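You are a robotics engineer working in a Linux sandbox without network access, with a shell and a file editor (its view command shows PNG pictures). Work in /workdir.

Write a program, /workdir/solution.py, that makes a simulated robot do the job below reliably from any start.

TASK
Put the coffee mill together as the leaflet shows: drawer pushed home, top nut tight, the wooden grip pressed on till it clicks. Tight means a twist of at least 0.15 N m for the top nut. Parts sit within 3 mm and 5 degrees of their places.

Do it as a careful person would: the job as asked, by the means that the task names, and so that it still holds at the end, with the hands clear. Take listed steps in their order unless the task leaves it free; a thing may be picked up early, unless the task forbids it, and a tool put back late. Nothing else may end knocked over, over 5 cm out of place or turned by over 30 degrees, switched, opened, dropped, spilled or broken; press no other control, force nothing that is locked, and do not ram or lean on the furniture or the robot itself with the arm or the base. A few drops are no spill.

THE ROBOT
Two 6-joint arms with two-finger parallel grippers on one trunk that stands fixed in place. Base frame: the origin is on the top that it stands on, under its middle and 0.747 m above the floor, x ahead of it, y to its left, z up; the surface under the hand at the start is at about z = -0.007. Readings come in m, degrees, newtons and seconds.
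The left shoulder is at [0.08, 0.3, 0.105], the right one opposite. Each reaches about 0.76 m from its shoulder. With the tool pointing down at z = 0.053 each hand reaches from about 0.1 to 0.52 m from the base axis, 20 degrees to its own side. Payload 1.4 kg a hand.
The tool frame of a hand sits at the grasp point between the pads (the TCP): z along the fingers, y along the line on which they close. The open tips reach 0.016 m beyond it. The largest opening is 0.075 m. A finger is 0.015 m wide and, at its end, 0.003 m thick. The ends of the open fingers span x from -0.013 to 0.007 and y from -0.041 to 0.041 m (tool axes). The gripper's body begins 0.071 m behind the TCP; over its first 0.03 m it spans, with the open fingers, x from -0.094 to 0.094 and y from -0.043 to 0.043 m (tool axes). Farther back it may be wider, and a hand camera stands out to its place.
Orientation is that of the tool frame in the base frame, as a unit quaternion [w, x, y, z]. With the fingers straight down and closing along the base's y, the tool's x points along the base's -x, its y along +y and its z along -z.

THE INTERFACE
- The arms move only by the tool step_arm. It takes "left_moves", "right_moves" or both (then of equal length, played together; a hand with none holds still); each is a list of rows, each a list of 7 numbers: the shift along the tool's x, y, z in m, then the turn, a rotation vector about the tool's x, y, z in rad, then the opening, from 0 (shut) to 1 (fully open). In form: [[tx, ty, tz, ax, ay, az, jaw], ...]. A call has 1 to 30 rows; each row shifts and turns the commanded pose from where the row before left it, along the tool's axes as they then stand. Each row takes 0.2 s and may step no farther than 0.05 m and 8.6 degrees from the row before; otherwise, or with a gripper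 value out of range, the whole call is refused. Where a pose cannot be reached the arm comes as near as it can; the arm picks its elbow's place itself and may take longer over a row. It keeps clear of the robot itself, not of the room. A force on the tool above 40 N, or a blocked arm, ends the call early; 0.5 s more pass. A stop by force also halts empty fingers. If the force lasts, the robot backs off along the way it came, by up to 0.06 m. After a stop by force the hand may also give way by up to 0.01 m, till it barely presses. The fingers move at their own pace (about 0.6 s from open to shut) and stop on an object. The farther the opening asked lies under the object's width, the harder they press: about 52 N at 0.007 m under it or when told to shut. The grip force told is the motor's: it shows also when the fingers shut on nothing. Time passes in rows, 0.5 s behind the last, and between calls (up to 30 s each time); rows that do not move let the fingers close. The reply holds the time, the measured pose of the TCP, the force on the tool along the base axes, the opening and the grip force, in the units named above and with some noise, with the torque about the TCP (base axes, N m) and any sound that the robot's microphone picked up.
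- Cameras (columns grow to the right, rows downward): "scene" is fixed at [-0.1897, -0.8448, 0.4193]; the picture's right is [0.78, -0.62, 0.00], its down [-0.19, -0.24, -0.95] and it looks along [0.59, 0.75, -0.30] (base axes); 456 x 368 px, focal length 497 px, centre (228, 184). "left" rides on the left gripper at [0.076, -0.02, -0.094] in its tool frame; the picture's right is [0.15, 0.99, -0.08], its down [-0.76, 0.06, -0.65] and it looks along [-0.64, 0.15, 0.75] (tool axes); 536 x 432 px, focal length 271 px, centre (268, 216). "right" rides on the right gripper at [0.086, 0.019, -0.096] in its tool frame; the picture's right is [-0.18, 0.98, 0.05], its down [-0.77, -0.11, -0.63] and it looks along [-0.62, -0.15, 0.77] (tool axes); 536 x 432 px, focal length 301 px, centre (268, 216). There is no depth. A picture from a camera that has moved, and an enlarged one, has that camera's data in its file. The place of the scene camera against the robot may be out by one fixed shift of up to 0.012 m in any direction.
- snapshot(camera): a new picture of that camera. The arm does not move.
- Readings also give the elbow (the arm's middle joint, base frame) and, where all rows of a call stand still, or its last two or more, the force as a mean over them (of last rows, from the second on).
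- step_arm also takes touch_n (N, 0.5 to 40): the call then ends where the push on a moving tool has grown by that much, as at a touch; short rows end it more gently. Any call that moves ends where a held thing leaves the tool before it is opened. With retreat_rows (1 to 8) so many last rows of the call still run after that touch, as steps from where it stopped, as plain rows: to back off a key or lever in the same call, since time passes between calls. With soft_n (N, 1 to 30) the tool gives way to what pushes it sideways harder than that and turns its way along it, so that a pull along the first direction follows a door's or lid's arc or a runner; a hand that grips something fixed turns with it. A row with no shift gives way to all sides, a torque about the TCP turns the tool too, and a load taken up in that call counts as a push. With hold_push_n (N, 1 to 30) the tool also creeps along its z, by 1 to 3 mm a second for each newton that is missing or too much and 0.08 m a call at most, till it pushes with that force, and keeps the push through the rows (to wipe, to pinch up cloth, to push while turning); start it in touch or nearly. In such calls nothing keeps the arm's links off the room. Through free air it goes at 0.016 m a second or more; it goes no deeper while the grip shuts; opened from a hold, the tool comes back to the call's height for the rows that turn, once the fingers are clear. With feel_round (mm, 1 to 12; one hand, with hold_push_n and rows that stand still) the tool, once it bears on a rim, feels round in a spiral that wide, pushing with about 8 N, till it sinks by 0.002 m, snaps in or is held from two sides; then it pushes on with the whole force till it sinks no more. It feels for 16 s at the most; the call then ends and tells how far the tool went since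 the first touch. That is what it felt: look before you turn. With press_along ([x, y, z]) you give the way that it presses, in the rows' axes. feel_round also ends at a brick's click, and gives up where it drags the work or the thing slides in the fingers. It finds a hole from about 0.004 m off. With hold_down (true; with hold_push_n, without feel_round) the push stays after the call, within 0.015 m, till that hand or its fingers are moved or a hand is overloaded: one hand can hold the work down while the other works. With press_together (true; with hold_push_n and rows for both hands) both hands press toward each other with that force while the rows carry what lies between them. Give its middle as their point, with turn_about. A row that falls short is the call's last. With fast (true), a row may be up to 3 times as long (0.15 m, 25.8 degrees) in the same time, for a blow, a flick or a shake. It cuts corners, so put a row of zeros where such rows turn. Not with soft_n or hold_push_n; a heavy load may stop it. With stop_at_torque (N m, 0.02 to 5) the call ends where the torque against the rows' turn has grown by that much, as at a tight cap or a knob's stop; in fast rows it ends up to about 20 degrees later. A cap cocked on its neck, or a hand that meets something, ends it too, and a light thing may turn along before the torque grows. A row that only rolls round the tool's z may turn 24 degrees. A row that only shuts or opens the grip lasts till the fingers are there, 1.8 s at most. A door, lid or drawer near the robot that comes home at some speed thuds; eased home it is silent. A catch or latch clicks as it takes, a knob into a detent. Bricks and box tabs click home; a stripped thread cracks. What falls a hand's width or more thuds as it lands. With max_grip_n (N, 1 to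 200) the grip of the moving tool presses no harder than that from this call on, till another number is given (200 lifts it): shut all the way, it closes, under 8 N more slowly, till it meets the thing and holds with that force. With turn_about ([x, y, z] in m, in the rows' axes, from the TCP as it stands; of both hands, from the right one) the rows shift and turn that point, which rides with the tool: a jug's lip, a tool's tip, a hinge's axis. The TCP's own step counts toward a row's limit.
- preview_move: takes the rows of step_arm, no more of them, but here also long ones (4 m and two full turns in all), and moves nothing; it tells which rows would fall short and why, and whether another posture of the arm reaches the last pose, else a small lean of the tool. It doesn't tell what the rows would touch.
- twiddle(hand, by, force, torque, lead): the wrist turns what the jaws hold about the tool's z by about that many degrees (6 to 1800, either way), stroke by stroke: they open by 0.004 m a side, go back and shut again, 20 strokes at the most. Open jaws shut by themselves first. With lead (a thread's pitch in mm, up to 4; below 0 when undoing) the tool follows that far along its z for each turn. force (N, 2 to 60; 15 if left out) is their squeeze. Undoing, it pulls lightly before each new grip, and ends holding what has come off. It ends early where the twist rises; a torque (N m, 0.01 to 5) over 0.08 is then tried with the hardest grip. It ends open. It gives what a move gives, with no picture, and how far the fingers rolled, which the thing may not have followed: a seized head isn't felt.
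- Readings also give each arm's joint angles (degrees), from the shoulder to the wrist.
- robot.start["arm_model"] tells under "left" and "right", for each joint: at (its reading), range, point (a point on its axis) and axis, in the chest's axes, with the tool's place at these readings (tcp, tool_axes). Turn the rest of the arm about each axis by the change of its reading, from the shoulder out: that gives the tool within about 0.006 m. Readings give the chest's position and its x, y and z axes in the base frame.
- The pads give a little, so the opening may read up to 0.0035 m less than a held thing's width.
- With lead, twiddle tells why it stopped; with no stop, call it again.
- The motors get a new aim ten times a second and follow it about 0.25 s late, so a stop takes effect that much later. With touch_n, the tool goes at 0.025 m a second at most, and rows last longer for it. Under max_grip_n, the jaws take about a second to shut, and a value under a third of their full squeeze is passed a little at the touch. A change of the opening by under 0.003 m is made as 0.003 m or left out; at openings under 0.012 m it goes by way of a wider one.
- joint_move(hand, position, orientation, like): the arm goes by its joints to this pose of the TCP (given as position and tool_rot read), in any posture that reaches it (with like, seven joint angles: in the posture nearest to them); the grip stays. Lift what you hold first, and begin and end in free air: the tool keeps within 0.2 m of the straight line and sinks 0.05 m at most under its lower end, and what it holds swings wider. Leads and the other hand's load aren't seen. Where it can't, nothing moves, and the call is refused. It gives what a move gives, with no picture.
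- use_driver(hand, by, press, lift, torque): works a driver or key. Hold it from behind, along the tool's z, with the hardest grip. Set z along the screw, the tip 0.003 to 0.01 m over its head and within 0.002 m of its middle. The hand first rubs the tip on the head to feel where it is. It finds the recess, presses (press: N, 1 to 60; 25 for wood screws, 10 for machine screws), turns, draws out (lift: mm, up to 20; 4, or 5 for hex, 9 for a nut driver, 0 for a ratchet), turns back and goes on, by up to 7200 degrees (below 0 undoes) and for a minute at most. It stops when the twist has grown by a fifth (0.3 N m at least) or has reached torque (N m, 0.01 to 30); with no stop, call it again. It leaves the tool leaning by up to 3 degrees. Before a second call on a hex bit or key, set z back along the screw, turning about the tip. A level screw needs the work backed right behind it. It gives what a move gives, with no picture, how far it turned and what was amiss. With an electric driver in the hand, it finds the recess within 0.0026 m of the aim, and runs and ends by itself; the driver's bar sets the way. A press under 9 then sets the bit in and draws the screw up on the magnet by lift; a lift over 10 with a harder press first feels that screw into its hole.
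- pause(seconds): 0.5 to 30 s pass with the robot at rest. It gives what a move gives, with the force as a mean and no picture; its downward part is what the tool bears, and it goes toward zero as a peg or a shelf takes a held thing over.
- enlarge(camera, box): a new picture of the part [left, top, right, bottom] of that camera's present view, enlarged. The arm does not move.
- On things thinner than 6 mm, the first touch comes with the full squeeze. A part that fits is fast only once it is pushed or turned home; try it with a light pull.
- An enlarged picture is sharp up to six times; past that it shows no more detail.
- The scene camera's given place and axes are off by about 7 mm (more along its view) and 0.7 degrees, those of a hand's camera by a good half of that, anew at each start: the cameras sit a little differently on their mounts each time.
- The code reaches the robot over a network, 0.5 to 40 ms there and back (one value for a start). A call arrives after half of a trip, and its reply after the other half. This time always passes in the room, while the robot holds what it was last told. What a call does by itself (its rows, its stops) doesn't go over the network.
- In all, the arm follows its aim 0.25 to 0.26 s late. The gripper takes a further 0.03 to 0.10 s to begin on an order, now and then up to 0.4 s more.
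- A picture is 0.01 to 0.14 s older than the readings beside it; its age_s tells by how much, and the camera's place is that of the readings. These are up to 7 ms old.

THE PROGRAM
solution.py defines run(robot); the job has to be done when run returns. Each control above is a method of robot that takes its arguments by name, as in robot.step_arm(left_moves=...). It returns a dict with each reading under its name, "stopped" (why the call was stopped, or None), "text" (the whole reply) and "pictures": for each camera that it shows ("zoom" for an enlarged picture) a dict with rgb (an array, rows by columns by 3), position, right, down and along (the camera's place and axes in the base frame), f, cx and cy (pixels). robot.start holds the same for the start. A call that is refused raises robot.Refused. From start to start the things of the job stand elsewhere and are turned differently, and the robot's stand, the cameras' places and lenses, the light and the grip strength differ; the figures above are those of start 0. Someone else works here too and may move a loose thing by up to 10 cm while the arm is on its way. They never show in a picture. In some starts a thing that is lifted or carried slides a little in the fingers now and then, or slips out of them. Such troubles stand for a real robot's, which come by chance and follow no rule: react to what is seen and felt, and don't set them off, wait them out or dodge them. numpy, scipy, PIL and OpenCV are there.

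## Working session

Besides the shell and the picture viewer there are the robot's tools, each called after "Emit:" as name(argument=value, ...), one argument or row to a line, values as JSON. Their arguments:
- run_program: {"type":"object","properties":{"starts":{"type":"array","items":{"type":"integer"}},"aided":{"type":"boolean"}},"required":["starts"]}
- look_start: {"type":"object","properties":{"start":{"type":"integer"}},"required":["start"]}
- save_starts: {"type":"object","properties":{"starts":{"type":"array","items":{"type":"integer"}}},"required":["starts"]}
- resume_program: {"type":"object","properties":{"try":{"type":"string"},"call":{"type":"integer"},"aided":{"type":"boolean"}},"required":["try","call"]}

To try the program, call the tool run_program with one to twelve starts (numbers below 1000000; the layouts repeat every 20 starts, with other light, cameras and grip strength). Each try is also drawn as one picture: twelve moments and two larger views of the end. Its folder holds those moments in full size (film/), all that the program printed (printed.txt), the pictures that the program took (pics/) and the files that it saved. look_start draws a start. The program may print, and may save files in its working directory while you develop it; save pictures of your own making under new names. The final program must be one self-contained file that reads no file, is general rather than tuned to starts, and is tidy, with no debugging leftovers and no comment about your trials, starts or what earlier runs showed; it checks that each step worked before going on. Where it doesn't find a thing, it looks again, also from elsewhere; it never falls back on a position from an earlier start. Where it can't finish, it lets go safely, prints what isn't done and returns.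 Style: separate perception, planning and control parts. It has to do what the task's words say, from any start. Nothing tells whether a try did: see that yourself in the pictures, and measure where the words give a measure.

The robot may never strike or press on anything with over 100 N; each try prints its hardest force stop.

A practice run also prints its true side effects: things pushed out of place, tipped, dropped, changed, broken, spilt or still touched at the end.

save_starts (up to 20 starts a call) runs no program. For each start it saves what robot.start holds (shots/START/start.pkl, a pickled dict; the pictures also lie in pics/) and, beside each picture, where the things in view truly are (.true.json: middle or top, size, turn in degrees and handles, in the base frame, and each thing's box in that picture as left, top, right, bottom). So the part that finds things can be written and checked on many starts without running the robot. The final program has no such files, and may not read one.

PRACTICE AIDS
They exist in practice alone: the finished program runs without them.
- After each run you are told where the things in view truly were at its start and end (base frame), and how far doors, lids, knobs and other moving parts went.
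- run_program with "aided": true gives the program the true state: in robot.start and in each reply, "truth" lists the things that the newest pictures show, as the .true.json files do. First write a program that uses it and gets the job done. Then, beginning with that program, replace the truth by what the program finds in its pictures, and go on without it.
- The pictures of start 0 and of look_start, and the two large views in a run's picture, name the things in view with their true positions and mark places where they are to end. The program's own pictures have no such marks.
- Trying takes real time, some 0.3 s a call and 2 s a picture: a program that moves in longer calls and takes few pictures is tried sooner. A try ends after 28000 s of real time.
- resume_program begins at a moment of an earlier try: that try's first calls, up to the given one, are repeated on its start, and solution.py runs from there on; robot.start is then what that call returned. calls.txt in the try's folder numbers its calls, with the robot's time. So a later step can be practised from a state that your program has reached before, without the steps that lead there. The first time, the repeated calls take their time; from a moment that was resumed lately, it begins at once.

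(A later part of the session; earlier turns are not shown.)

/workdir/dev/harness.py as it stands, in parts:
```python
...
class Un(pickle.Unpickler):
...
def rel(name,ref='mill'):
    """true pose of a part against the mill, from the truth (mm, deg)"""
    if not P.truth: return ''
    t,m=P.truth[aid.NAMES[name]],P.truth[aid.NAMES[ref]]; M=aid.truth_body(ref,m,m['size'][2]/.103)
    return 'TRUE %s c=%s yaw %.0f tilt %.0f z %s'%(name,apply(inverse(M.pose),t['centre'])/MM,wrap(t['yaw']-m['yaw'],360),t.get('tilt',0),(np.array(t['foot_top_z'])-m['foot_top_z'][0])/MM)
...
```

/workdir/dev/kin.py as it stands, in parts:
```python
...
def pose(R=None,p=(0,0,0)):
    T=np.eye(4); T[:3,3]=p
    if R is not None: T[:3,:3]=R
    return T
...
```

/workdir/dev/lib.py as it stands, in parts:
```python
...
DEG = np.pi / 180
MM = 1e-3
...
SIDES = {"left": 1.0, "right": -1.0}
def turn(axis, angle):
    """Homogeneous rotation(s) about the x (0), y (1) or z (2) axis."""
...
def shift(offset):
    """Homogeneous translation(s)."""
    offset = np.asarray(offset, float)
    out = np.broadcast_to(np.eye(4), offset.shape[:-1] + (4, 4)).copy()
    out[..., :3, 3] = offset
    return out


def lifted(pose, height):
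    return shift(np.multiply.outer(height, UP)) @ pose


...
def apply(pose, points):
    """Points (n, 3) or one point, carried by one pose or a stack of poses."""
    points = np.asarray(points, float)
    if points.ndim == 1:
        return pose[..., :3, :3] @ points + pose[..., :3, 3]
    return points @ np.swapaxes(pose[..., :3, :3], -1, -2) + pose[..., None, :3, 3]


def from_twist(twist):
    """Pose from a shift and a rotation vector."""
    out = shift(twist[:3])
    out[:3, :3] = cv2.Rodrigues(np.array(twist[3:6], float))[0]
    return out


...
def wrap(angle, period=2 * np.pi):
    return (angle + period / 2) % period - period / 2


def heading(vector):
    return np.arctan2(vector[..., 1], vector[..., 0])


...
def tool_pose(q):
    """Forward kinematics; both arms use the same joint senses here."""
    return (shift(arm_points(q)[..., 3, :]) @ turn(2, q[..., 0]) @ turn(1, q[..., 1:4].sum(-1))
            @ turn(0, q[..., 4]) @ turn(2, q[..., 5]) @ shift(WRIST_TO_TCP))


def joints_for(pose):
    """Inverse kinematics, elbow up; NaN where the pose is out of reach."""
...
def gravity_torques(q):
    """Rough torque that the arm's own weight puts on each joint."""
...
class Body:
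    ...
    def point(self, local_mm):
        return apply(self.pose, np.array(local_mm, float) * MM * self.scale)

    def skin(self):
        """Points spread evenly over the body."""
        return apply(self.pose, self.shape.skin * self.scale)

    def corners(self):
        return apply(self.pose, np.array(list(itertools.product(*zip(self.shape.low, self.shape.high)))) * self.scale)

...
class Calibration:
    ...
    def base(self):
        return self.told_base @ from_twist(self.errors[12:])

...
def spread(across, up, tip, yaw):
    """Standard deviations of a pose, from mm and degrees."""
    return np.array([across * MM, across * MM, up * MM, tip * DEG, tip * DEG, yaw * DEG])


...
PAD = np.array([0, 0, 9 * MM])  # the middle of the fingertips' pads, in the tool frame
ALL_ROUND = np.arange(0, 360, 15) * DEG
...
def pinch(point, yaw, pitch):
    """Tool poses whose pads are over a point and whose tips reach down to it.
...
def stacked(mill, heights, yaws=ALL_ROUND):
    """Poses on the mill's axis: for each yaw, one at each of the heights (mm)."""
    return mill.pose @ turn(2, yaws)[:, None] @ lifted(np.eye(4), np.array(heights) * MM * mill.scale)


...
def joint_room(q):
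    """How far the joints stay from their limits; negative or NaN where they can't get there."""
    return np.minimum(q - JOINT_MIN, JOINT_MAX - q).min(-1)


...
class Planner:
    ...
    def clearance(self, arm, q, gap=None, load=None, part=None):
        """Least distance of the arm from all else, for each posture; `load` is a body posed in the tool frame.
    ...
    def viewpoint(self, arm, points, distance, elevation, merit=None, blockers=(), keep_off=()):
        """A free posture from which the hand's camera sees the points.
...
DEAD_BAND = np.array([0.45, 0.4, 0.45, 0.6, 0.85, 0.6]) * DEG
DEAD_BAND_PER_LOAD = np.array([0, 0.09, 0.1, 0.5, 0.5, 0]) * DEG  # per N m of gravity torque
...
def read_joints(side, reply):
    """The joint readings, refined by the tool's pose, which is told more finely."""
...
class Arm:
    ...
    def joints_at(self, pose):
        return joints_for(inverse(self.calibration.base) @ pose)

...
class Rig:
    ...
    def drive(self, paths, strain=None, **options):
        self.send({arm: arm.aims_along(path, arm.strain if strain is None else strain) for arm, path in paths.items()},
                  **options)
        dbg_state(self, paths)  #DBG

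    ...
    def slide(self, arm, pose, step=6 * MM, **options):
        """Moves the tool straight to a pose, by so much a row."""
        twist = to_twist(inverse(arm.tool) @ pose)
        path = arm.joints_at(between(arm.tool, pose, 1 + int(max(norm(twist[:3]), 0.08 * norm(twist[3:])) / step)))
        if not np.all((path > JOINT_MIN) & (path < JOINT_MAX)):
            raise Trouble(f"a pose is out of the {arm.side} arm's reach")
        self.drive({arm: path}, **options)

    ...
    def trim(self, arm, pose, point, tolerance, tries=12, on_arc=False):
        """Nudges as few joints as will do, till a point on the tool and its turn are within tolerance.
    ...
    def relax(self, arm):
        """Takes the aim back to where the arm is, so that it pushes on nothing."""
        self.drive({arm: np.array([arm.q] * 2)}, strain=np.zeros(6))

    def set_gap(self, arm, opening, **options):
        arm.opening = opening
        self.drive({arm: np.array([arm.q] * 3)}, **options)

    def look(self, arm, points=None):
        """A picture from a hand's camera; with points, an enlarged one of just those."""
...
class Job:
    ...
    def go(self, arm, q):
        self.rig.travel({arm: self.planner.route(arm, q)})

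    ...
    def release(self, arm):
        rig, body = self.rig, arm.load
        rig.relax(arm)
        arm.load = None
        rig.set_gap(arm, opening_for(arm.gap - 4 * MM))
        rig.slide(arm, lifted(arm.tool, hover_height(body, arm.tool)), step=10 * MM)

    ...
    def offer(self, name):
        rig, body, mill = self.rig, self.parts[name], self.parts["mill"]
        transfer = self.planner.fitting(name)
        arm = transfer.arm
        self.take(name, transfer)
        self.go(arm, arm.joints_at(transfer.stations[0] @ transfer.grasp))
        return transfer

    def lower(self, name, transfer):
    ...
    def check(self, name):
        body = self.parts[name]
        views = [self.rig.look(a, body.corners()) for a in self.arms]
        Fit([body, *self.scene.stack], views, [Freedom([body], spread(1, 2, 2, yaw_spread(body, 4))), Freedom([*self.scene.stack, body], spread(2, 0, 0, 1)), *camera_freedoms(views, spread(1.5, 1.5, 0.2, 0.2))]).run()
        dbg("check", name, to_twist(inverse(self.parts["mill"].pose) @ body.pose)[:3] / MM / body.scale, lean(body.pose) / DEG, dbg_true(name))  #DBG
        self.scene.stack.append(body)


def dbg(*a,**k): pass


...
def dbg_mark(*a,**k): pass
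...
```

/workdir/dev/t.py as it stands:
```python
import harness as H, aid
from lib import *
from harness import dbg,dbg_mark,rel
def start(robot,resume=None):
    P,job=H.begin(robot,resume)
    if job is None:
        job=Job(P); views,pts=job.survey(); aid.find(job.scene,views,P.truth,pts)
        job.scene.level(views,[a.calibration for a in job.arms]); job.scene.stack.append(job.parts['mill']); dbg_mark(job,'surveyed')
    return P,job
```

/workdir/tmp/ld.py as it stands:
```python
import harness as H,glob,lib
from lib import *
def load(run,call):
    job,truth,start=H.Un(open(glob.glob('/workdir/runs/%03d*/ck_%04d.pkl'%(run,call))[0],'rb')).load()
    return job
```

```bash
cd /workdir && ls runs/*/log.pkl; cat > tmp/a2.py <<'EOF'
import pickle,harness,sys,glob
from lib import *
from scipy.optimize import least_squares
np.set_printoptions(precision=2)
for f in sorted(glob.glob('runs/009*/log.pkl')):
    log=pickle.load(open(f,'rb')); st=log[0][2]
    for h in SIDES:
        T=tool_pose(read_joints(h,st)); prev=read_joints(h,st); D=[]
        for n,k,r in log:
            if n!='step_arm' or h+'_moves' not in k: continue
            for row in k[h+'_moves']: T=T@from_twist(np.array(row[:6]))
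            q=read_joints(h,r); D.append((T,q,np.sign(q-prev)*(abs(q-prev)>4*DEG),gravity_torques(q))); prev=q
        Ts,Q,S,G=(np.array(x) for x in zip(*D))
        def res(p,useE=1,useG=1):
            E=shift([.33,0,0])@from_twist(p[:6]*useE*[MM,MM,MM,DEG,DEG,DEG])@shift([-.33,0,0])
            lag=(joints_for(E@Ts)-Q)/DEG
            band=p[6:12]*(DEAD_BAND+DEAD_BAND_PER_LOAD*abs(G))/DEG
            return np.r_[((lag-S*band+useG*p[12:18]*G)*abs(S)).ravel(),p[:6]*.01,p[12:]*.1]
        out=[]
        for e,g in((0,0),(0,1),(1,0),(1,1)):
            s=least_squares(res,np.r_[np.zeros(6),np.ones(6),np.zeros(6)],args=(e,g),loss='soft_l1',f_scale=.4)
            r=s.fun[:-12].reshape(-1,6); out.append(np.sqrt((r**2).sum()/abs(S).sum()))
            if (e,g)==(0,1): g1=s.x[12:]
        print(f[9:17],h[0],np.array(out),'E',s.x[:6].round(1),'fr',s.x[6:12].round(1),'g',s.x[13:17],g1[1:5],'res',np.sqrt((r**2).sum(0)/abs(S).sum(0)))
EOF
./py tmp/a2.py | sed -E 's/  */ /g; s/\[ /[/g; s/ \]/]/g;s/([ [-])0\.([0-9])/\1.\2/g'
```

```text
runs/005_start2/log.pkl
runs/005_start6/log.pkl
runs/006_start6/log.pkl
runs/008_start13/log.pkl
runs/009_start1/log.pkl
runs/009_start13/log.pkl
runs/009_start16/log.pkl
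runs/009_start6/log.pkl
runs/009_start8/log.pkl
runs/009_start9/log.pkl
runs/010_start13/log.pkl
runs/010_start6/log.pkl
runs/011_start6/log.pkl
runs/014_start6/log.pkl
runs/016_start27/log.pkl
runs/016_start6/log.pkl
start1/l l [.32 .3 .26 .25] E [-1.1 .1 -.1 0. .1 -.1] fr [.7 .8 1. 1. 1.1 1.2] g [.01 .03 .15 .58] [-.01 .03 .4 .5] res [.24 .19 .28 .24 .21 .34]
start1/l r [.34 .29 .28 .25] E [-.2 -.5 .5 .1 -0. -.1] fr [.8 .9 1. 1. 1. 1.] g [-.04 .1 -.11 .77] [-.03 .08 .02 .57] res [.19 .28 .24 .23 .19 .33]
start13/ l [.23 .2 .21 .19] E [-.4 -.4 .1 -0. .1 -.1] fr [.9 .8 1.1 1. 1.1 1.] g [-.02 .05 -.16 .84] [-.01 .03 -0. .83] res [.12 .17 .23 .09 .2 .26]
start13/ r [.26 .22 .22 .2] E [-.7 .7 -.1 0. .1 .2] fr [1. .9 1. .8 1.2 1.2] g [-.04 .08 -0. .57] [-.03 .05 .25 .58] res [.19 .15 .18 .17 .22 .26]
start16/ l [.29 .25 .25 .24] E [-.2 -0. -.3 -0. -0. 0.] fr [.8 .8 1. 1.2 1.1 1.1] g [.03 .02 .12 .56] [-.01 .06 -.03 .44] res [.13 .19 .27 .31 .17 .36]
start16/ r [.27 .24 .25 .24] E [-.1 -.1 .2 -0. 0. .1] fr [.8 .8 1. 1. 1. 1.2] g [-.02 .05 .21 .45] [-.01 .03 .3 .47] res [.15 .19 .32 .27 .22 .27]
start6/l l [.43 .37 .34 .33] E [.3 -.4 -1.6 -.1 0. -0.] fr [1. .9 1.1 1.1 1.1 .7] g [-0. 0. .3 .41] [-.02 .1 -.19 .48] res [.32 .24 .25 .41 .16 .54]
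start6/l r [.41 .38 .36 .34] E [-1. .5 .2 0. .1 -0.] fr [.9 .9 .9 .7 1.1 .9] g [-.03 .08 -.26 .71] [-.05 .07 -.01 .68] res [.37 .29 .44 .31 .18 .41]
start8/l l [.32 .29 .29 .28] E [-.6 -0. -.5 0. .1 -0.] fr [.7 .9 1. 1.4 1. 1.3] g [-.02 .05 .09 .64] [-.02 .06 .19 .67] res [.31 .23 .27 .28 .24 .37]
start8/l r [.37 .33 .35 .32] E [-.8 .2 -1.3 0. .2 .1] fr [1. .6 1. 1.2 1.2 1.4] g [-.08 0. .5 .41] [-.07 .04 .5 .53] res [.25 .22 .27 .54 .16 .46]
start9/l l [.39 .36 .32 .31] E [-2. -.5 -1.1 -0. .2 -.1] fr [.9 .7 1.1 .9 1.1 1.1] g [-0. .03 -.18 .76] [-.04 .06 .01 .84] res [.23 .23 .31 .48 .21 .43]
start9/l r [.33 .3 .31 .29] E [-.8 .3 .4 -0. .1 0.] fr [.9 .9 1. 1.3 1. .9] g [-.02 .09 -.3 .23] [-.02 .06 .02 .31] res [.33 .19 .31 .34 .2 .39]
```

```bash
cd /workdir && cat > solution.py <<'EOF'
import sys; sys.path.insert(0,'/workdir/dev')
from t import *
import pickle
def run(robot):
    P,job=start(robot,(26,721)); rig=job.rig; nut=job.parts['nut']; arm,oth=job.arms
    back=heading(arm.calibration.base[:3,3]-nut.pose[:3,3])
    def tool(y): return pinch(nut.point((0,0,5)),back+np.asarray(y)*DEG,np.full(np.shape(y),30*DEG))
    y0=-52
    rig.drive({arm:arm.joints_at(tool(np.linspace(y0,50,2+int((52-y0)/8))[1:]))})
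    T=tool(50); rig.trim(arm,T,apply(T,PAD),spread(1.5,2,2,3),tries=3)
    arm.opening=0; rig.drive({arm:np.array([arm.q]*5)},max_grip_n=200)
    for y in range(50,-50,-10):
        rig.drive({arm:arm.joints_at(tool(np.r_[np.linspace(y,y-10,5)[1:],[y-10]*3]))})
        v=rig.look(oth,np.vstack([nut.corners(),job.parts['collar'].corners()]))
        dbg('torque',np.array(rig.reply['left_wrist_torque'])*100,rig.reply['right_ft_force'],rig.reply['left_gripper_force'],'yaw %.1f'%(wrap(heading(arm.tool[:3,0])-back)/DEG),rel('nut'),rel('crank'))
        if y in(30,10): dbg_mark(job,'x')
        if rig.reply['left_wrist_torque'][2]>1.2: break
EOF
```

```text
(no output)
```

Emit:
resume_program(
  try="026_start6",
  call=721,
  aided=true,
)

```text
start 6: the program ran to its end; ended at 988 s after 25 calls; force stops 0; side effects: cm nut is still touched; cm crank is still touched; picture: runs/027_start6/film.png
truly, at the start (base frame, m): mill body middle [0.405, -0.061, 0.05], turned 104.0 degrees; mill drawer middle [0.291, 0.072, 0.016], turned 104.0 degrees; burr shaft middle [0.437, -0.176, 0.074], turned -90.0 degrees; ring burr middle [0.29, -0.121, 0.009], turned 105.0 degrees; copper hopper middle [0.425, 0.227, 0.029], turned 52.0 degrees; hopper lid middle [0.427, 0.08, 0.01], turned -22.0 degrees; thrust collar middle [0.228, -0.128, 0.004], turned -95.0 degrees; crank middle [0.354, -0.302, 0.013], turned -141.0 degrees; top nut middle [0.199, -0.227, 0.008], turned 174.0 degrees; crank grip middle [0.128, -0.162, 0.011], turned -174.0 degrees; tube cap middle [0.397, 0.321, 0.007], turned -55.0 degrees; tube cap middle [0.301, 0.371, 0.007], turned -130.0 degrees; burr holder middle [0.437, -0.176, 0.011], turned -82.0 degrees; tube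 cap middle [0.394, 0.44, 0.007], turned -88.0 degrees; tube cap middle [0.329, 0.438, 0.007], turned -88.0 degrees; tube cap middle [0.469, 0.464, 0.007], turned -58.0 degrees
truly, at the end (base frame, m): mill body middle [0.275, 0.005, 0.05], turned 177.0 degrees; copper hopper middle [0.275, 0.005, 0.119], turned -61.0 degrees; hopper lid middle [0.276, 0.004, 0.155], turned 41.0 degrees; thrust collar middle [0.276, 0.004, 0.171], turned 157.0 degrees; crank middle [0.266, -0.035, 0.19], turned -106.0 degrees; top nut middle [0.277, 0.004, 0.197], turned 126.0 degrees; crank grip middle [0.128, -0.162, 0.011], turned -174.0 degrees; burr holder middle [0.434, -0.176, 0.011], turned -82.0 degrees; leaflet middle [0.627, -0.018, 0.123], turned -88.0 degrees; tube cap middle [0.217, 0.402, 0.007], turned -45.0 degrees
```

```bash
cd /workdir && W=250 ./lg 027 0 'trim|viewp' | awk '/TRUE|TEXT|torque|MARK/' | sed 's/TRUE //g; s/\[.272.*//'
```

```text
728 torque [0 13. 22.] [-3.4, -2.6, -3.6] 57.00 yaw 41.0 nut c=[-1. 1. 198.5] yaw 28 tilt 1 z [188. 207.] crank c=[0 41. 190.5] yaw 88 tilt 1 z [176. 205.]
730 torque [-15. 7. 22.] [-3.9, -3.4, -3.3] 56.40 yaw 31.2 nut c=[-2. 2. 198.5] yaw 19 tilt 1 z [188. 207.] crank c=[0 41. 190.5] yaw 88 tilt 1 z [176. 205.]
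732 torque [-7. 7. 24.] [-3.4, -2.3, -2.9] 57.20 yaw 21.4 nut c=[-2. 2. 198.5] yaw 9 tilt 1 z [188. 207.] crank c=[0 41. 190.5] yaw 87 tilt 1 z [176. 205.]
732 MARK x
734 torque [6. 13. 31.] [-3.6, -2.9, -1.5] 57.80 yaw 11.5 nut c=[-2. 1. 198.5] yaw -1 tilt 1 z [188. 207.] crank c=[1. 41. 190.5] yaw 87 tilt 1 z [176. 205.]
736 torque [-10 18. 30] [-3.5, -2.9, -2.4] 57.40 yaw 1.7 nut c=[-2. 2. 198.5] yaw -10 tilt 1 z [188. 207.] crank c=[1. 42. 190.5] yaw 87 tilt 1 z [176. 205.]
736 MARK x
738 torque [-18. 11. 47.] [-5.3, -3.5, -1.4] 56.80 yaw -7.1 nut c=[-2. 1. 198.5] yaw -17 tilt 1 z [188. 207.] crank c=[3. 39.9 191.5] yaw 82 tilt 1 z [176. 205.]
740 torque [-22. 14. 60] [-6.6, -4.1, -1.1] 56.80 yaw -15.9 nut c=[-4. 0 198.5] yaw -24 tilt 2 z [189. 207.] crank c=[6. 38.9 191.5] yaw 76 tilt 2 z [177. 206.]
742 torque [-5. 17. 38.] [-6.2, -2.7, -1.8] 57.10 yaw -27.9 nut c=[-3. 0 198.5] yaw -35 tilt 1 z [188. 207.] crank c=[6. 39.9 191.5] yaw 78 tilt 1 z [176. 205.]
744 torque [-10 14. 36.] [-6.5, -3.0, -1.0] 56.90 yaw -38.0 nut c=[-3. 1. 198.5] yaw -45 tilt 1 z [188. 207.] crank c=[6. 39.9 191.5] yaw 78 tilt 1 z [176. 205.]
746 torque [2. 19. 53.] [-6.0, -.4, -2.0] 57.30 yaw -46.9 nut c=[-2. 1.8 198.5] yaw -51 tilt 1 z [188. 207.] crank c=[6.9 41.4 191.5] yaw 77 tilt 1 z [176. 205.]
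```

```bash
cd /workdir && cat > tmp/n3.py <<'EOF'
import sys; sys.path.insert(0,'tmp')
from ld import *
job,truth,start=H.Un(open(glob.glob('/workdir/runs/027*/ck_0736.pkl')[0],'rb')).load()
for k in ('top nut','crank','burr shaft','thrust collar','crank grip','mill body'): print(truth[k])
print(start.keys())
EOF
./py tmp/n3.py; ls runs/027_start6/pics | tail -3
```

```text
{'name': 'top nut', 'centre': [0.274, 0.001, 0.197], 'size': [0.024, 0.024, 0.018], 'yaw': 170.0, 'tilt': 1, 'foot_top_z': [0.187, 0.206]}
{'name': 'crank', 'centre': [0.271, -0.039, 0.189], 'size': [0.099, 0.022, 0.028], 'yaw': -93.0, 'tilt': 1, 'foot_top_z': [0.175, 0.204]}
{'name': 'burr shaft', 'centre': [0.272, 0.002, 0.128], 'size': [0.028, 0.028, 0.14], 'yaw': 18.0, 'tilt': 1, 'foot_top_z': [0.058, 0.198]}
{'name': 'thrust collar', 'centre': [0.273, 0.002, 0.171], 'size': [0.029, 0.027, 0.011], 'yaw': 164.0, 'tilt': 1, 'foot_top_z': [0.165, 0.176]}
{'name': 'crank grip', 'centre': [0.128, -0.162, 0.011], 'size': [0.027, 0.027, 0.035], 'yaw': -174.0, 'tilt': 78, 'foot_top_z': [-0.011, 0.032]}
{'name': 'mill body', 'centre': [0.272, 0.002, 0.05], 'size': [0.126, 0.124, 0.103], 'yaw': -180.0, 'tilt': 0, 'foot_top_z': [-0.001, 0.102]}
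dict_keys(['stopped', 'text', 't', 'left_position', 'left_tool_rot', 'left_ft_force', 'left_wrist_torque', 'left_grip_width', 'left_gripper_force', 'left_joint angles', 'left_elbow', 'right_position', 'right_tool_rot', 'right_ft_force', 'right_wrist_torque', 'right_grip_width', 'right_gripper_force', 'right_joint angles', 'right_elbow', 'chest position', 'chest axes', 'truth', 'pictures', 'arm_model'])
808_zoom.png
810_zoom.json
810_zoom.png
```

View /workdir/runs/027_start6/film.png

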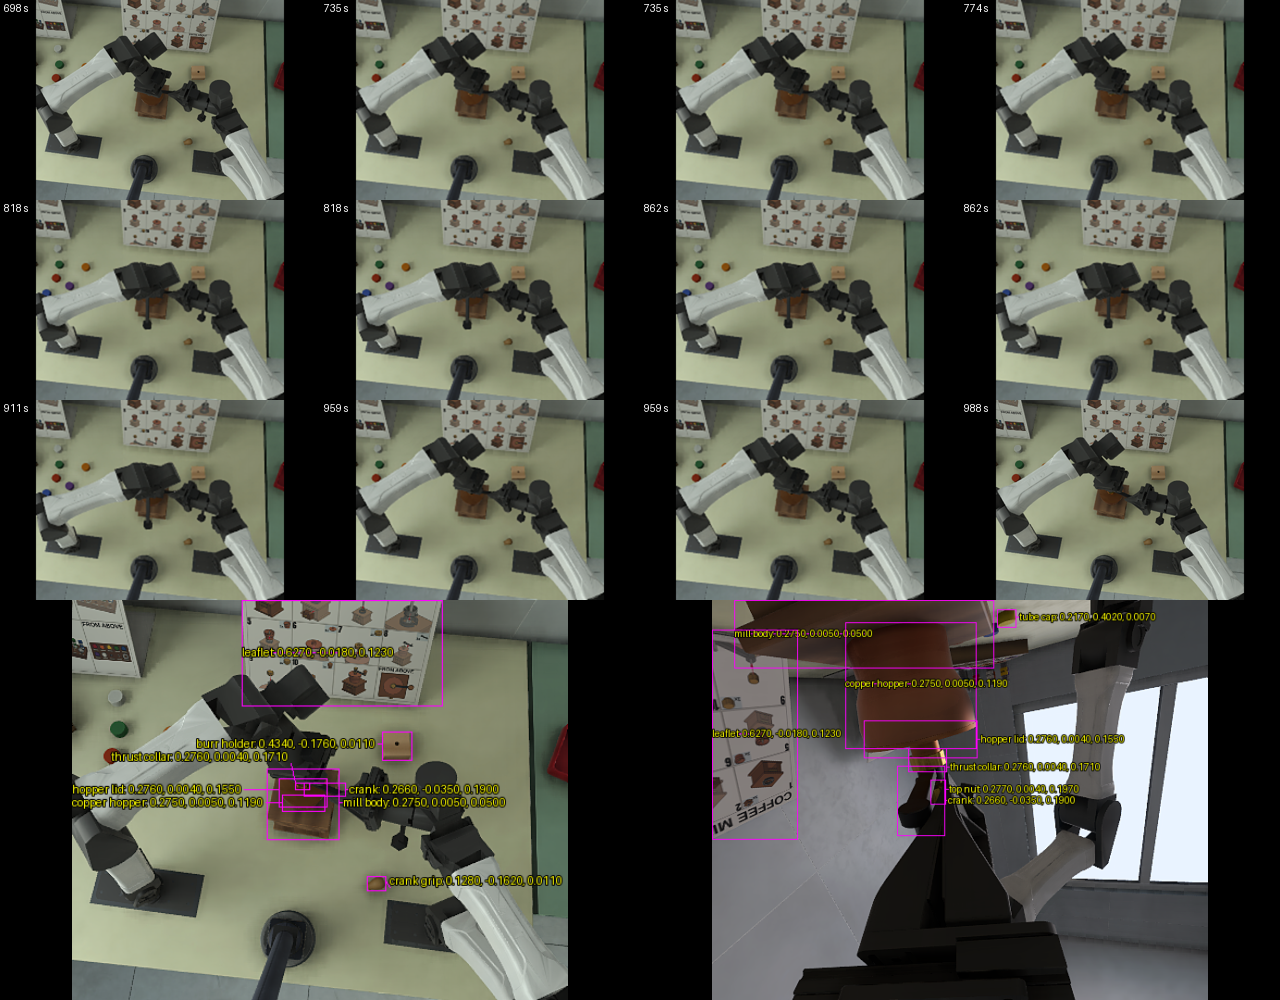

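```bash
cd /workdir && cat > solution.py <<'EOF'
import sys; sys.path.insert(0,'/workdir/dev')
from t import *
import pickle
def run(robot):
    P,job=start(robot,(27,736)); rig=job.rig; nut=job.parts['nut']; arm,oth=job.arms
    back=heading(arm.calibration.base[:3,3]-nut.pose[:3,3])
    def tool(y): return pinch(nut.point((0,0,5)),back+np.asarray(y)*DEG,np.full(np.shape(y),30*DEG))
    y0=0
    for k in range(3):
      rig.relax(arm); rig.set_gap(arm,41*MM)
      rig.drive({arm:arm.joints_at(tool(np.linspace(y0,50,2+int((52-y0)/8))[1:]))})
      T=tool(50); rig.trim(arm,T,apply(T,PAD),spread(1.5,2,2,3),tries=3)
      arm.opening=0; rig.drive({arm:np.array([arm.q]*5)},max_grip_n=200)
      for y in range(50,-50,-20):
        rig.drive({arm:arm.joints_at(tool(np.r_[np.linspace(y,y-20,7)[1:],[y-20]*3]))}); y0=y-20
        v=rig.look(oth,np.vstack([nut.corners(),job.parts['collar'].corners()])); t=P.truth
        dbg('torque',np.array(rig.reply['left_wrist_torque'])*100,rig.reply['right_ft_force'],'yaw %.1f'%(wrap(heading(arm.tool[:3,0])-back)/DEG),[t[n]['yaw'] for n in ('top nut','crank','burr shaft','mill body')],t['top nut']['centre'],t['top nut']['tilt'])
        if rig.reply['left_wrist_torque'][2]>.9: break
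      dbg_mark(job,'x')
EOF
```

```text
(no output)
```

Emit:
resume_program(
  try="027_start6",
  call=736,
  aided=true,
)

```text
start 6: the program ran to its end; ended at 1042 s after 51 calls; force stops 0; side effects: cm nut is still touched; picture: runs/028_start6/film.png
truly, at the start (base frame, m): mill body middle [0.405, -0.061, 0.05], turned 104.0 degrees; mill drawer middle [0.291, 0.072, 0.016], turned 104.0 degrees; burr shaft middle [0.437, -0.176, 0.074], turned -90.0 degrees; ring burr middle [0.29, -0.121, 0.009], turned 105.0 degrees; copper hopper middle [0.425, 0.227, 0.029], turned 52.0 degrees; hopper lid middle [0.427, 0.08, 0.01], turned -22.0 degrees; thrust collar middle [0.228, -0.128, 0.004], turned -95.0 degrees; crank middle [0.354, -0.302, 0.013], turned -141.0 degrees; top nut middle [0.199, -0.227, 0.008], turned 174.0 degrees; crank grip middle [0.128, -0.162, 0.011], turned -174.0 degrees; tube cap middle [0.397, 0.321, 0.007], turned -55.0 degrees; tube cap middle [0.301, 0.371, 0.007], turned -130.0 degrees; burr holder middle [0.437, -0.176, 0.011], turned -82.0 degrees; tube cap middle [0.394, 0.44, 0.007], turned -88.0 degrees; tube cap middle [0.329, 0.438, 0.007], turned -88.0 degrees; tube cap middle [0.469, 0.464, 0.007], turned -58.0 degrees
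truly, at the end (base frame, m): mill body middle [0.285, 0.012, 0.05], turned 167.0 degrees; copper hopper middle [0.286, 0.013, 0.119], turned -70.0 degrees; hopper lid middle [0.286, 0.013, 0.154], turned 33.0 degrees; thrust collar middle [0.286, 0.012, 0.171], turned 153.0 degrees; crank middle [0.279, -0.027, 0.19], turned -100.0 degrees; top nut middle [0.286, 0.013, 0.196], turned 133.0 degrees; crank grip middle [0.128, -0.162, 0.011], turned -174.0 degrees; burr holder middle [0.434, -0.176, 0.011], turned -82.0 degrees; leaflet middle [0.627, -0.018, 0.123], turned -88.0 degrees; tube cap middle [0.397, 0.321, 0.007], turned -55.0 degrees; tube cap middle [0.217, 0.402, 0.007], turned -45.0 degrees
```

```bash
cd /workdir && W=250 ./lg 028 0 'trim|viewp' | awk '/TRUE|TEXT|torque|MARK/' | sed 's/TRUE //g'
```

```text
745 torque [-5. 2. 29.] [-3.4, -3.9, -1.7] yaw 31.1 [165.0, -96.0, 18.0, -180.0] [.275, .002, .197] 1
747 torque [-16. -9. 33.] [-5.0, -1.4, -2.1] yaw 11.8 [153.0, -104.0, 18.0, 177.0] [.28, .003, .198] 2
749 torque [-22. -4. 34.] [-3.8, -.5, -3.0] yaw -8.1 [134.0, -103.0, 18.0, 176.0] [.278, .003, .197] 2
751 torque [-10 14. 62.] [-6.4, 2.4, -2.6] yaw -26.7 [120.0, -112.0, 18.0, 169.0] [.284, .0, .199] 4
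753 torque [2. 8. 47.] [-5.2, 1.8, -2.3] yaw -48.1 [121.0, -110.0, 18.0, 167.0] [.283, .002, .199] 4
753 MARK x
762 torque [10 2. 6.] [-2.7, .0, -3.1] yaw 29.7 [130.0, -102.0, 18.0, 167.0] [.288, .012, .197] 1
764 torque [6. 4. 8.] [-2.7, -.7, -1.6] yaw 9.6 [130.0, -102.0, 18.0, 167.0] [.288, .012, .197] 1
766 torque [0 -8. 10] [-3.1, .0, -2.4] yaw -10.4 [130.0, -102.0, 18.0, 167.0] [.288, .012, .197] 1
768 torque [-2. -6. 12.] [-2.6, -.3, -3.4] yaw -30.4 [130.0, -102.0, 18.0, 167.0] [.288, .012, .197] 1
770 torque [0 -8. 7.] [-3.8, -.9, -2.7] yaw -50.5 [131.0, -101.0, 18.0, 167.0] [.288, .012, .197] 1
770 MARK x
779 torque [10 -4. 7.] [-3.4, -.9, -3.0] yaw 29.8 [133.0, -100.0, 18.0, 167.0] [.286, .013, .196] 0
781 torque [10 0 8.] [-3.1, .4, -2.9] yaw 9.7 [133.0, -100.0, 18.0, 167.0] [.286, .013, .196] 0
783 torque [-6. -10 7.] [-3.1, .4, -2.8] yaw -10.3 [133.0, -100.0, 18.0, 167.0] [.286, .013, .196] 0
785 torque [3. -6. 8.] [-2.9, .5, -2.8] yaw -30.6 [133.0, -100.0, 18.0, 167.0] [.286, .013, .196] 0
787 torque [2. -10 6.] [-3.0, -.2, -2.8] yaw -50.2 [133.0, -100.0, 18.0, 167.0] [.286, .013, .196] 0
787 MARK x
```

```bash
cd /workdir && cat > solution.py <<'EOF'
import sys; sys.path.insert(0,'/workdir/dev')
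from t import *
import pickle
def run(robot):
    P,job=start(robot,(27,732)); rig=job.rig; nut=job.parts['nut']; arm,oth=job.arms; crank=job.parts['crank']; mill=job.parts['mill']
    back=heading(arm.calibration.base[:3,3]-nut.pose[:3,3])
    def tool(y): return pinch(nut.point((0,0,5)),back+np.asarray(y)*DEG,np.full(np.shape(y),30*DEG))
    def show():
        P.truth.pop('burr shaft',0)
        for c in ('left','right','scene'): P.snapshot(camera=c)
        t=P.truth
        dbg('torque',np.array(rig.reply['left_wrist_torque'])*100,rig.reply['right_ft_force'],'yaw %.1f'%(wrap(heading(arm.tool[:3,0])-back)/DEG),[t.get(n,{}).get('yaw') for n in ('top nut','crank','burr shaft','mill body')],t['top nut']['centre'],t['top nut']['tilt'])
    for y in range(20,-20,-10):
        rig.drive({arm:arm.joints_at(tool(np.r_[np.linspace(y,y-10,5)[1:],[y-10]*3]))}); show()
    rig.relax(arm); rig.set_gap(arm,41*MM); rig.slide(arm,lifted(arm.tool,30*MM)); show()
    rig.slide(oth,oth.tool@shift([0,0,-.05])); show()
    crank.pose=stacked(mill,[177.3],np.array([(P.truth['crank']['yaw']-P.truth['mill body']['yaw'])*DEG]))[0,0]
    for n in ('crank','nut'): job.scene.stack.remove(job.parts[n]); job.check(n)
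    dbg_mark(job,'tight')
    n='grip'; job.tr=job.offer(n); dbg_mark(job,'offer '+n); job.lower(n,job.tr); dbg_mark(job,'low '+n); job.release(job.tr.arm); job.check(n); dbg(rel('crank')); dbg_mark(job,n)
EOF
```

```text
(no output)
```

Emit:
resume_program(
  try="027_start6",
  call=732,
  aided=true,
)

```text
start 6: the program ran to its end; ended at 1052 s after 89 calls; force stops 0; side effects: none; picture: runs/029_start6/film.png
truly, at the start (base frame, m): mill body middle [0.405, -0.061, 0.05], turned 104.0 degrees; mill drawer middle [0.291, 0.072, 0.016], turned 104.0 degrees; burr shaft middle [0.437, -0.176, 0.074], turned -90.0 degrees; ring burr middle [0.29, -0.121, 0.009], turned 105.0 degrees; copper hopper middle [0.425, 0.227, 0.029], turned 52.0 degrees; hopper lid middle [0.427, 0.08, 0.01], turned -22.0 degrees; thrust collar middle [0.228, -0.128, 0.004], turned -95.0 degrees; crank middle [0.354, -0.302, 0.013], turned -141.0 degrees; top nut middle [0.199, -0.227, 0.008], turned 174.0 degrees; crank grip middle [0.128, -0.162, 0.011], turned -174.0 degrees; tube cap middle [0.397, 0.321, 0.007], turned -55.0 degrees; tube cap middle [0.301, 0.371, 0.007], turned -130.0 degrees; burr holder middle [0.437, -0.176, 0.011], turned -82.0 degrees; tube cap middle [0.394, 0.44, 0.007], turned -88.0 degrees; tube cap middle [0.329, 0.438, 0.007], turned -88.0 degrees; tube cap middle [0.469, 0.464, 0.007], turned -58.0 degrees
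truly, at the end (base frame, m): mill body middle [0.272, 0.002, 0.05], turned -180.0 degrees; copper hopper middle [0.273, 0.003, 0.119], turned -59.0 degrees; hopper lid middle [0.273, 0.003, 0.154], turned 44.0 degrees; thrust collar middle [0.273, 0.002, 0.171], turned 163.0 degrees; crank middle [0.273, -0.038, 0.19], turned -90.0 degrees; top nut middle [0.273, 0.002, 0.197], turned 172.0 degrees; crank grip middle [0.273, -0.079, 0.203], turned -175.0 degrees; burr holder middle [0.434, -0.176, 0.011], turned -82.0 degrees; leaflet middle [0.627, -0.018, 0.123], turned -88.0 degrees
```

```bash
cd /workdir && W=180 ./lg 029 0 'trim|viewp' | sed 's/TRUE //g'
```

```text
733 l at [264.2 9.1 203.2] miss [1. .4 -7.2] dq [-.1 -.5 2.3 -1.8 -1. -1.6] F [1.7 -3.3 4.4] gap 22.4
736 torque [-15. 15. 30] [-3.9, -3.3, -2.4] yaw 11.7 [180.0, -94.0, None, -180.0] [.274, .002, .197] 1
737 l at [264.6 9.2 203.] miss [.7 0 -7.4] dq [-.2 -.3 2.1 -1.7 -1.2 -1.8] F [2.6 -4.2 4.9] gap 22.4
740 torque [-9. 20 29.] [-3.4, -3.0, -2.5] yaw 1.9 [170.0, -94.0, None, -180.0] [.274, .001, .197] 1
741 l at [265.7 10.2 202.7] miss [1.2 .6 -7.8] dq [-.2 -.7 2.6 -2.3 -1.6 -2.9] F [-2.1 2. -2.8] gap 22.4
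744 torque [-17. 10 48.] [-4.3, -4.2, -1.1] yaw -6.9 [163.0, -98.0, None, -180.0] [.275, .002, .197] 1
745 l at [267.2 11.1 203.] miss [2. 1.3 -7.4] dq [-.1 -1. 3. -2.8 -1.9 -3.7] F [-2.7 4. -5.9] gap 22.4
748 torque [-22. 21. 61.] [-6.8, -3.5, -.9] yaw -16.0 [156.0, -104.0, None, -180.0] [.276, .003, .197] 1
749 l at [266.4 11.3 202.7] miss [-.9 .2 -.3] dq [-.1 -.8 1.2 -1.1 -.2 -1.] F [2.5 -2.1 8.6] gap 22.4
750 l at [268.3 9.1 195.9] miss [1.9 -2.2 -6.7] dq [0 -.1 1.8 -2. -.1 -.2] F [4. -2.2 3.6] gap 41.3
751 l at [269.6 6.9 220.4] miss [1.3 -2.2 -5.6] dq [-.1 -1. 2.8 -2.9 0 0] F [-2.7 5.7 -5.6] gap 41.3
754 torque [-5. -3. -2.] [-2.5, .7, -2.4] yaw -15.1 [168.0, -93.0, None, -180.0] [.273, .002, .197] 1
755 r at [244.3 -112. 200.6] miss [3.6 .4 3.5] dq [-.1 .5 -.6 -.6 .2 .1] F [-.3 2. -3.5] gap .0
758 torque [-7. -5. -2.] [-.3, 2.0, -3.5] yaw -15.0 [172.0, -90.0, None, -180.0] [.273, .002, .197] 1
760 fit f0760_1_crank_mill crank .83 mill .00 drawer .00 shaft .00 ring .00 hopper .00 lid .37 collar .88 nut .51 | [.2 -.3 .2 .3 .8 .1] [.6 -.4 0 0 0 -.1] [-.6 0 -.5 -.2 .1 0] [.2
760 check crank [-.2 .3 177.5] .74 crank c=[-1. 41. 191.5] yaw 90 tilt 1 z [176. 205.]
762 fit f0762_2_nut_mill nut .64 mill .00 drawer .00 shaft .00 ring .00 hopper .00 lid .43 collar .89 crank .85 | [0 0 -.3 3.8 -1.1 0] [.7 .2 0 0 0 -.1] [.3 -.3 -.6 0 -.1 -.1] [-.7
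762 check nut [-.1 0 189.1] 2.52 nut c=[-1. 1. 198.5] yaw -8 tilt 1 z [188. 207.]
762 MARK tight
762 take grip left 1.31 [-81.2 48.6 57.8 64.2 -2.1 -16.4 -82.8 -.3 119. -19.1 -68.3 -9.3 -82.9 1.8 123.8 -26. -68.4 -9.3]
763 r at [283.2 -255. 332.2] miss [2.7 .7 4.3] dq [.5 .5 -1.1 -.3 .6 .8] F [-1.7 2.6 -4.9] gap .0
764 l at [126.9 -168.4 54.2] miss [-.7 -5.7 -4.8] dq [-.5 .6 .1 -1.5 -.8 0] F [-1.4 10.2 -3.1] gap 44.5
765 fit f0765_3_grip grip .84 | [.6 0 -.4 .1 .1 -.3]
774 l at [131.4 -161.4 54.2] miss [3. 1.2 0] dq [0 0 0 .3 -1.6 -2.2] F [.5 4.3 -.7] gap 44.5
775 l at [131.4 -161.2 54.3] miss [2.9 1.7 0] dq [0 0 0 .4 -1.7 -2.3] F [1.3 -5.5 2.6] gap 44.5
776 l at [131.5 -161.1 53.9] miss [3.1 1.8 -.5] dq [0 0 .1 .4 -1.7 -2.2] F [.6 -1.4 1.3] gap 44.5
777 l at [131.5 -161.2 53.8] miss [3.1 1.7 -.2] dq [0 0 0 .4 -1.7 -2.2] F [1.9 -4.8 2.] gap 44.5
778 TEXT left hand out of reach, approached as far as the arm can: row 4 (row 4: the arm would meet the other arm; short by .003 m and .0 degrees)
778 l at [129.5 -157.4 29.] miss [1.2 5.4 4.3] dq [-.2 .7 -2.2 3.4 -1.9 -2.5] F [1.6 -9.1 .8] gap 44.5
779 l at [130.4 -156.8 26.8] miss [2.3 6.2 5.] dq [0 0 -1.2 2.7 -1.7 -2.5] F [2. -4.3 1.9] gap 44.5
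780 l at [130.8 -157.3 26.8] miss [2.6 5.8 5.] dq [0 0 -1.2 2.6 -1.9 -2.5] F [.5 -3. 1.1] gap 44.5
781 l at [130.6 -157.2 26.8] miss [2.5 5.8 5.] dq [0 0 -1.1 2.5 -1.9 -2.6] F [1.5 -2.9 1.8] gap 44.5
782 l at [130.4 -154.9 24.2] miss [2.3 8.1 2.4] dq [0 0 -.5 2.5 -1.8 -2.6] F [-1.1 5.9 -1.8] gap 44.5
783 l at [130.3 -154.8 24.3] miss [2.2 8.3 2.4] dq [0 0 -.5 2.5 -1.9 -2.7] F [.4 -1.5 1.1] gap 44.5
784 l at [130.7 -155.2 24.4] miss [2.6 7.8 2.5] dq [0 0 -.5 2.4 -1.9 -2.7] F [-.6 -1.4 0] gap 44.5
785 l at [130.6 -155.3 24.1] miss [2.5 7.8 2.2] dq [0 0 -.5 2.4 -1.9 -2.7] F [-.7 4.1 -.8] gap 44.5
786 l at [130.9 -155.1 24.] miss [2.8 7.9 2.1] dq [.1 0 -.5 2.4 -1.9 -2.7] F [-1. 9.2 -2.5] gap 44.5
787 l at [131.1 -155.3 24.2] miss [2.8 7.8 2.3] dq [0 0 -.5 2.4 -2. -2.7] F [-2.3 8.1 -1.6] gap 44.5
788 l at [130.8 -155.6 24.4] miss [2.5 7.5 2.5] dq [-.1 0 -.5 2.3 -2.1 -2.7] F [-1.4 3.4 -.8] gap 44.5
789 l at [130.6 -155.6 24.6] miss [2.4 7.5 2.7] dq [0 0 -.5 2.4 -2. -2.7] F [-.5 -3. .8] gap 44.5
790 l at [130.4 -155.4 24.5] miss [2.3 7.7 2.6] dq [0 0 -.6 2.5 -1.9 -2.7] F [-.2 2.1 .3] gap 44.5
791 l at [133.5 -148.8 31.1] miss [3.1 6.6 6.6] dq [0 0 -1.5 3.1 -2.3 -3.2] F [.4 7.2 -1.3] gap 25.0
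791 gap 25.00 25.93
792 l at [135.9 -145.4 75.2] miss [2.4 3.4 7.2] dq [-.1 1.1 -3.6 3.7 -1.9 -3.1] F [-1. 10.5 -3.4] gap 25.0
793 fit f0793_4_grip grip .62 | [-.6 -.6 .4 -1.7 .8 4.6]
794 l at [249.1 -66.6 249.8] miss [-10.8 5.8 12.9] dq [-2.6 .6 -2. -.7 -6.3 5.1] F [-.7 -5. 1.4] gap 25.0
794 MARK offer grip
796 fit f0796_5_grip_crank grip .42 crank .81 | [-2. .4 -.4 -2.2 1.2 -.3] [-.4 .4 .9 .3 0 .4] [.1 1.3 -.5 0 0 0]
797 l at [254. -70.5 234.8] miss [1.6 1.8 4.6] dq [.1 -.2 .3 -2.4 -1.1 1.6] F [-.4 5.7 -3.2] gap 25.0
798 l at [253.3 -70.3 230.8] miss [1.2 1.2 4.1] dq [0 0 .1 -1.8 -1.3 .8] F [-.3 -.2 -.7] gap 25.0
802 fit f0802_6_grip_crank grip .87 crank .85 | [-3.7 .1 -1.8 -.2 .8 -.1] [1.1 -.5 .3 -.2 0 -.2] [.7 .4 0 0 0 -.1]
815 l at [257.7 -73.4 218.6] miss [-.2 1.2 1.3] dq [-.1 -.1 -.1 .2 -.6 -.4] F [-.5 3.3 1.2] gap 25.0
815 gate [.6 .1 -3.7] grip c=[-1. 82.9 218.5] yaw 3 tilt 1 z [201. 236.]
816 l at [257.7 -72.2 205.] miss [.6 .6 6.3] dq [0 0 -1. .4 -1.2 .1] F [-.7 -3.8 1.8] gap 25.0
816 down [.8 .7 1.5]
816 MARK low grip
817 l at [257.8 -72.2 205.4] miss [.2 0 .3] dq [0 0 .2 -.9 -.1 .7] F [.1 .9 .4] gap 25.0
818 l at [258. -71.4 205.9] miss [.2 .8 .6] dq [0 0 0 -.2 -.4 .4] F [-.5 .9 0] gap 38.9
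819 l at [258. -72.9 246.1] miss [0 -1.5 -1.2] dq [-.1 .3 .6 -2.4 -.2 1.3] F [.6 .7 -3.1] gap 38.9
821 fit f0821_7_grip_mill grip .82 mill .00 drawer .00 shaft .00 ring .00 hopper .44 lid .78 collar .35 crank .81 nut .13 | [-.9 -1. -1.1 .9 .5 -.6] [-.6 -.5 0 0 0 -.4] [-.1 -1.1 -
821 check grip [-.9 80.9 186.7] .49 grip c=[-1. 81.9 204.5] yaw 5 tilt 0 z [186. 221.]
821 crank c=[-1. 41. 191.5] yaw 90 tilt 0 z [176. 205.]
821 MARK grip
```

```bash
cd /workdir && cat > solution.py <<'EOF'
import sys; sys.path.insert(0,'/workdir/dev')
from t import *
def run(robot):
    P,job=start(robot,(29,821)); rig=job.rig; oth,arm=job.arms; crank=job.parts['crank']; grip=job.parts['grip']
    oth.opening=0
    job.go(oth,job.planner.viewpoint(oth,grip.skin()[:12],.33,10*DEG,blockers=job.scene.stack[:1]))
    c=(grip.point((0,0,34.4))+crank.point((80.2,0,0)))/2
    yaw,roll=(a.ravel() for a in np.meshgrid(ALL_ROUND,[np.pi/2,-np.pi/2]))
    T=shift(c)@turn(2,yaw)@turn(1,np.pi/2)@turn(2,roll)@shift(-PAD)
    q=arm.joints_at(np.stack([T,T@shift([0,0,-.04])])); room=joint_room(q).min(0); ok=np.flatnonzero(room>5*DEG)
    cl=np.min([job.planner.clearance(arm,x[ok],.075,part=grip) for x in q],0)
    dbg(yaw[ok]/DEG,roll[ok]/DEG,room[ok]/DEG,cl/MM)
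    k=ok[np.argmax(room[ok]*(cl>.008))]; arm.opening=.075
    job.go(arm,q[1,k]); rig.slide(arm,T[k]); rig.trim(arm,T[k],c,spread(1.2,1.2,2,2))
    dbg_mark(job,'clamp')
    for f in (5,12,25,45):
        arm.opening=0; rig.drive({arm:np.array([arm.q]*8)},max_grip_n=f)
        rig.look(oth,np.vstack([grip.corners(),crank.corners()])); dbg(f,rig.reply['right_gripper_force'],rel('grip'),rel('crank'))
    rig.look(arm,np.vstack([grip.corners(),crank.corners()]))
    rig.set_gap(arm,.075); rig.slide(arm,T[k]@shift([0,0,-.04])); job.scene.stack.remove(grip); job.check('grip')
EOF
```

```text
(no output)
```

Emit:
resume_program(
  try="029_start6",
  call=821,
  aided=true,
)

```text
start 6: the program ran to its end; ended at 1080 s after 18 calls; force stops 0; side effects: none; picture: runs/030_start6/film.png
truly, at the start (base frame, m): mill body middle [0.405, -0.061, 0.05], turned 104.0 degrees; mill drawer middle [0.291, 0.072, 0.016], turned 104.0 degrees; burr shaft middle [0.437, -0.176, 0.074], turned -90.0 degrees; ring burr middle [0.29, -0.121, 0.009], turned 105.0 degrees; copper hopper middle [0.425, 0.227, 0.029], turned 52.0 degrees; hopper lid middle [0.427, 0.08, 0.01], turned -22.0 degrees; thrust collar middle [0.228, -0.128, 0.004], turned -95.0 degrees; crank middle [0.354, -0.302, 0.013], turned -141.0 degrees; top nut middle [0.199, -0.227, 0.008], turned 174.0 degrees; crank grip middle [0.128, -0.162, 0.011], turned -174.0 degrees; tube cap middle [0.397, 0.321, 0.007], turned -55.0 degrees; tube cap middle [0.301, 0.371, 0.007], turned -130.0 degrees; burr holder middle [0.437, -0.176, 0.011], turned -82.0 degrees; tube cap middle [0.394, 0.44, 0.007], turned -88.0 degrees; tube cap middle [0.329, 0.438, 0.007], turned -88.0 degrees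; tube cap middle [0.469, 0.464, 0.007], turned -58.0 degrees
truly, at the end (base frame, m): mill body middle [0.272, 0.002, 0.05], turned -180.0 degrees; copper hopper middle [0.273, 0.003, 0.119], turned -59.0 degrees; hopper lid middle [0.273, 0.003, 0.154], turned 44.0 degrees; thrust collar middle [0.273, 0.003, 0.171], turned 163.0 degrees; crank middle [0.273, -0.037, 0.19], turned -90.0 degrees; top nut middle [0.273, 0.003, 0.197], turned 172.0 degrees; crank grip middle [0.273, -0.078, 0.202], turned -176.0 degrees; burr holder middle [0.434, -0.176, 0.011], turned -82.0 degrees; tube cap middle [0.301, 0.371, 0.007], turned -130.0 degrees; tube cap middle [0.217, 0.402, 0.007], turned -45.0 degrees; tube cap middle [0.397, 0.321, 0.007], turned -55.0 degrees; leaflet middle [0.627, -0.018, 0.123], turned -88.0 degrees; tube cap middle [0.255, 0.461, 0.007], turned -105.0 degrees; tube cap middle [0.329, 0.438, 0.007], turned -88.0 degrees
```

```bash
cd /workdir && W=280 ./lg 030 0 'trim|viewp' | sed 's/TRUE //g'; ls runs/030_start6/pics | tail -12
```

```text
822 l at [172.1 119.5 243.4] miss [-3.3 -.6 .3] dq [-1.9 1. -.3 1.3 -2.3 -3.2] F [-.7 -1.6 3.3] gap .0
822 [60 75. 15. 30] [90 90 -90 -90] [5. 13.1 12. 6.8] [-3.3 18.5 10.2 3.9]
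824 r at [254.8 -120.7 198.5] miss [-1.2 2.5 -1.2] dq [.7 -.3 -.4 2.3 .2 -1.1] F [1. -1.3 2.3] gap 75.0
825 r at [265.9 -83.5 202.3] miss [-.5 1. 2.5] dq [.2 -.3 -.2 .1 .1 .4] F [-4.9 -2.6 -.3] gap 75.0
826 MARK clamp
827 r at [266.3 -83.6 200.3] miss [.2 -.1 -.3] dq [0 0 0 .1 .1 0] F [.5 .6 -1.7] gap 44.3
828 5 9.10 grip c=[-1. 80.9 205.5] yaw 4 tilt 1 z [187. 222.] crank c=[-1. 39.9 191.5] yaw 90 tilt 0 z [177. 205.]
829 r at [266.3 -83.6 200.1] miss [0 0 -.1] dq [0 0 0 .1 0 0] F [.9 .8 -2.6] gap 44.3
830 12 9.50 grip c=[-1. 80.9 204.5] yaw 4 tilt 0 z [187. 222.] crank c=[-1. 39.9 191.5] yaw 90 tilt 0 z [177. 205.]
831 TEXT heard: snap
831 r at [266.4 -83.7 199.6] miss [.1 -.1 -.6] dq [0 0 0 .2 0 -.2] F [.1 .7 -2.6] gap 43.0
832 25 21.90 grip c=[-1. 80.9 204.5] yaw 4 tilt 1 z [186. 221.] crank c=[-1. 39.9 191.5] yaw 90 tilt 1 z [177. 205.]
833 r at [266.3 -83.7 199.4] miss [-.1 0 -.2] dq [0 0 0 0 0 0] F [.8 .8 -3.1] gap 42.6
834 45 44.30 grip c=[-1. 80.9 204.5] yaw 4 tilt 1 z [186. 221.] crank c=[-1. 39.9 191.5] yaw 90 tilt 1 z [177. 205.]
836 r at [266.3 -83.7 199.4] miss [0 0 0] dq [0 0 0 0 0 0] F [1.7 .5 -1.8] gap 74.7
837 r at [257.7 -122.8 199.2] miss [1.7 .3 -.5] dq [.1 .5 -.1 .1 .3 1.3] F [4.4 1.6 .4] gap 74.7
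839 fit f0839_1_grip_mill grip .87 mill .00 drawer .00 shaft .00 ring .00 hopper .00 lid .90 collar .00 crank .73 nut .59 | [-.5 0 -1. -.2 .4 .4] [0 1.7 0 0 0 -.2] [0 -1. .7 .2 0 0] [0 .1 .1 .1 -.1 -.1]
839 check grip [-.4 80.8 185.7] .32 grip c=[-1. 80.9 203.5] yaw 4 tilt 0 z [186. 221.]
899_zoom.json
899_zoom.png
901_zoom.json
901_zoom.png
903_zoom.json
903_zoom.png
904_zoom.json
904_zoom.png
907_zoom.json
907_zoom.png
908_zoom.json
908_zoom.png
```

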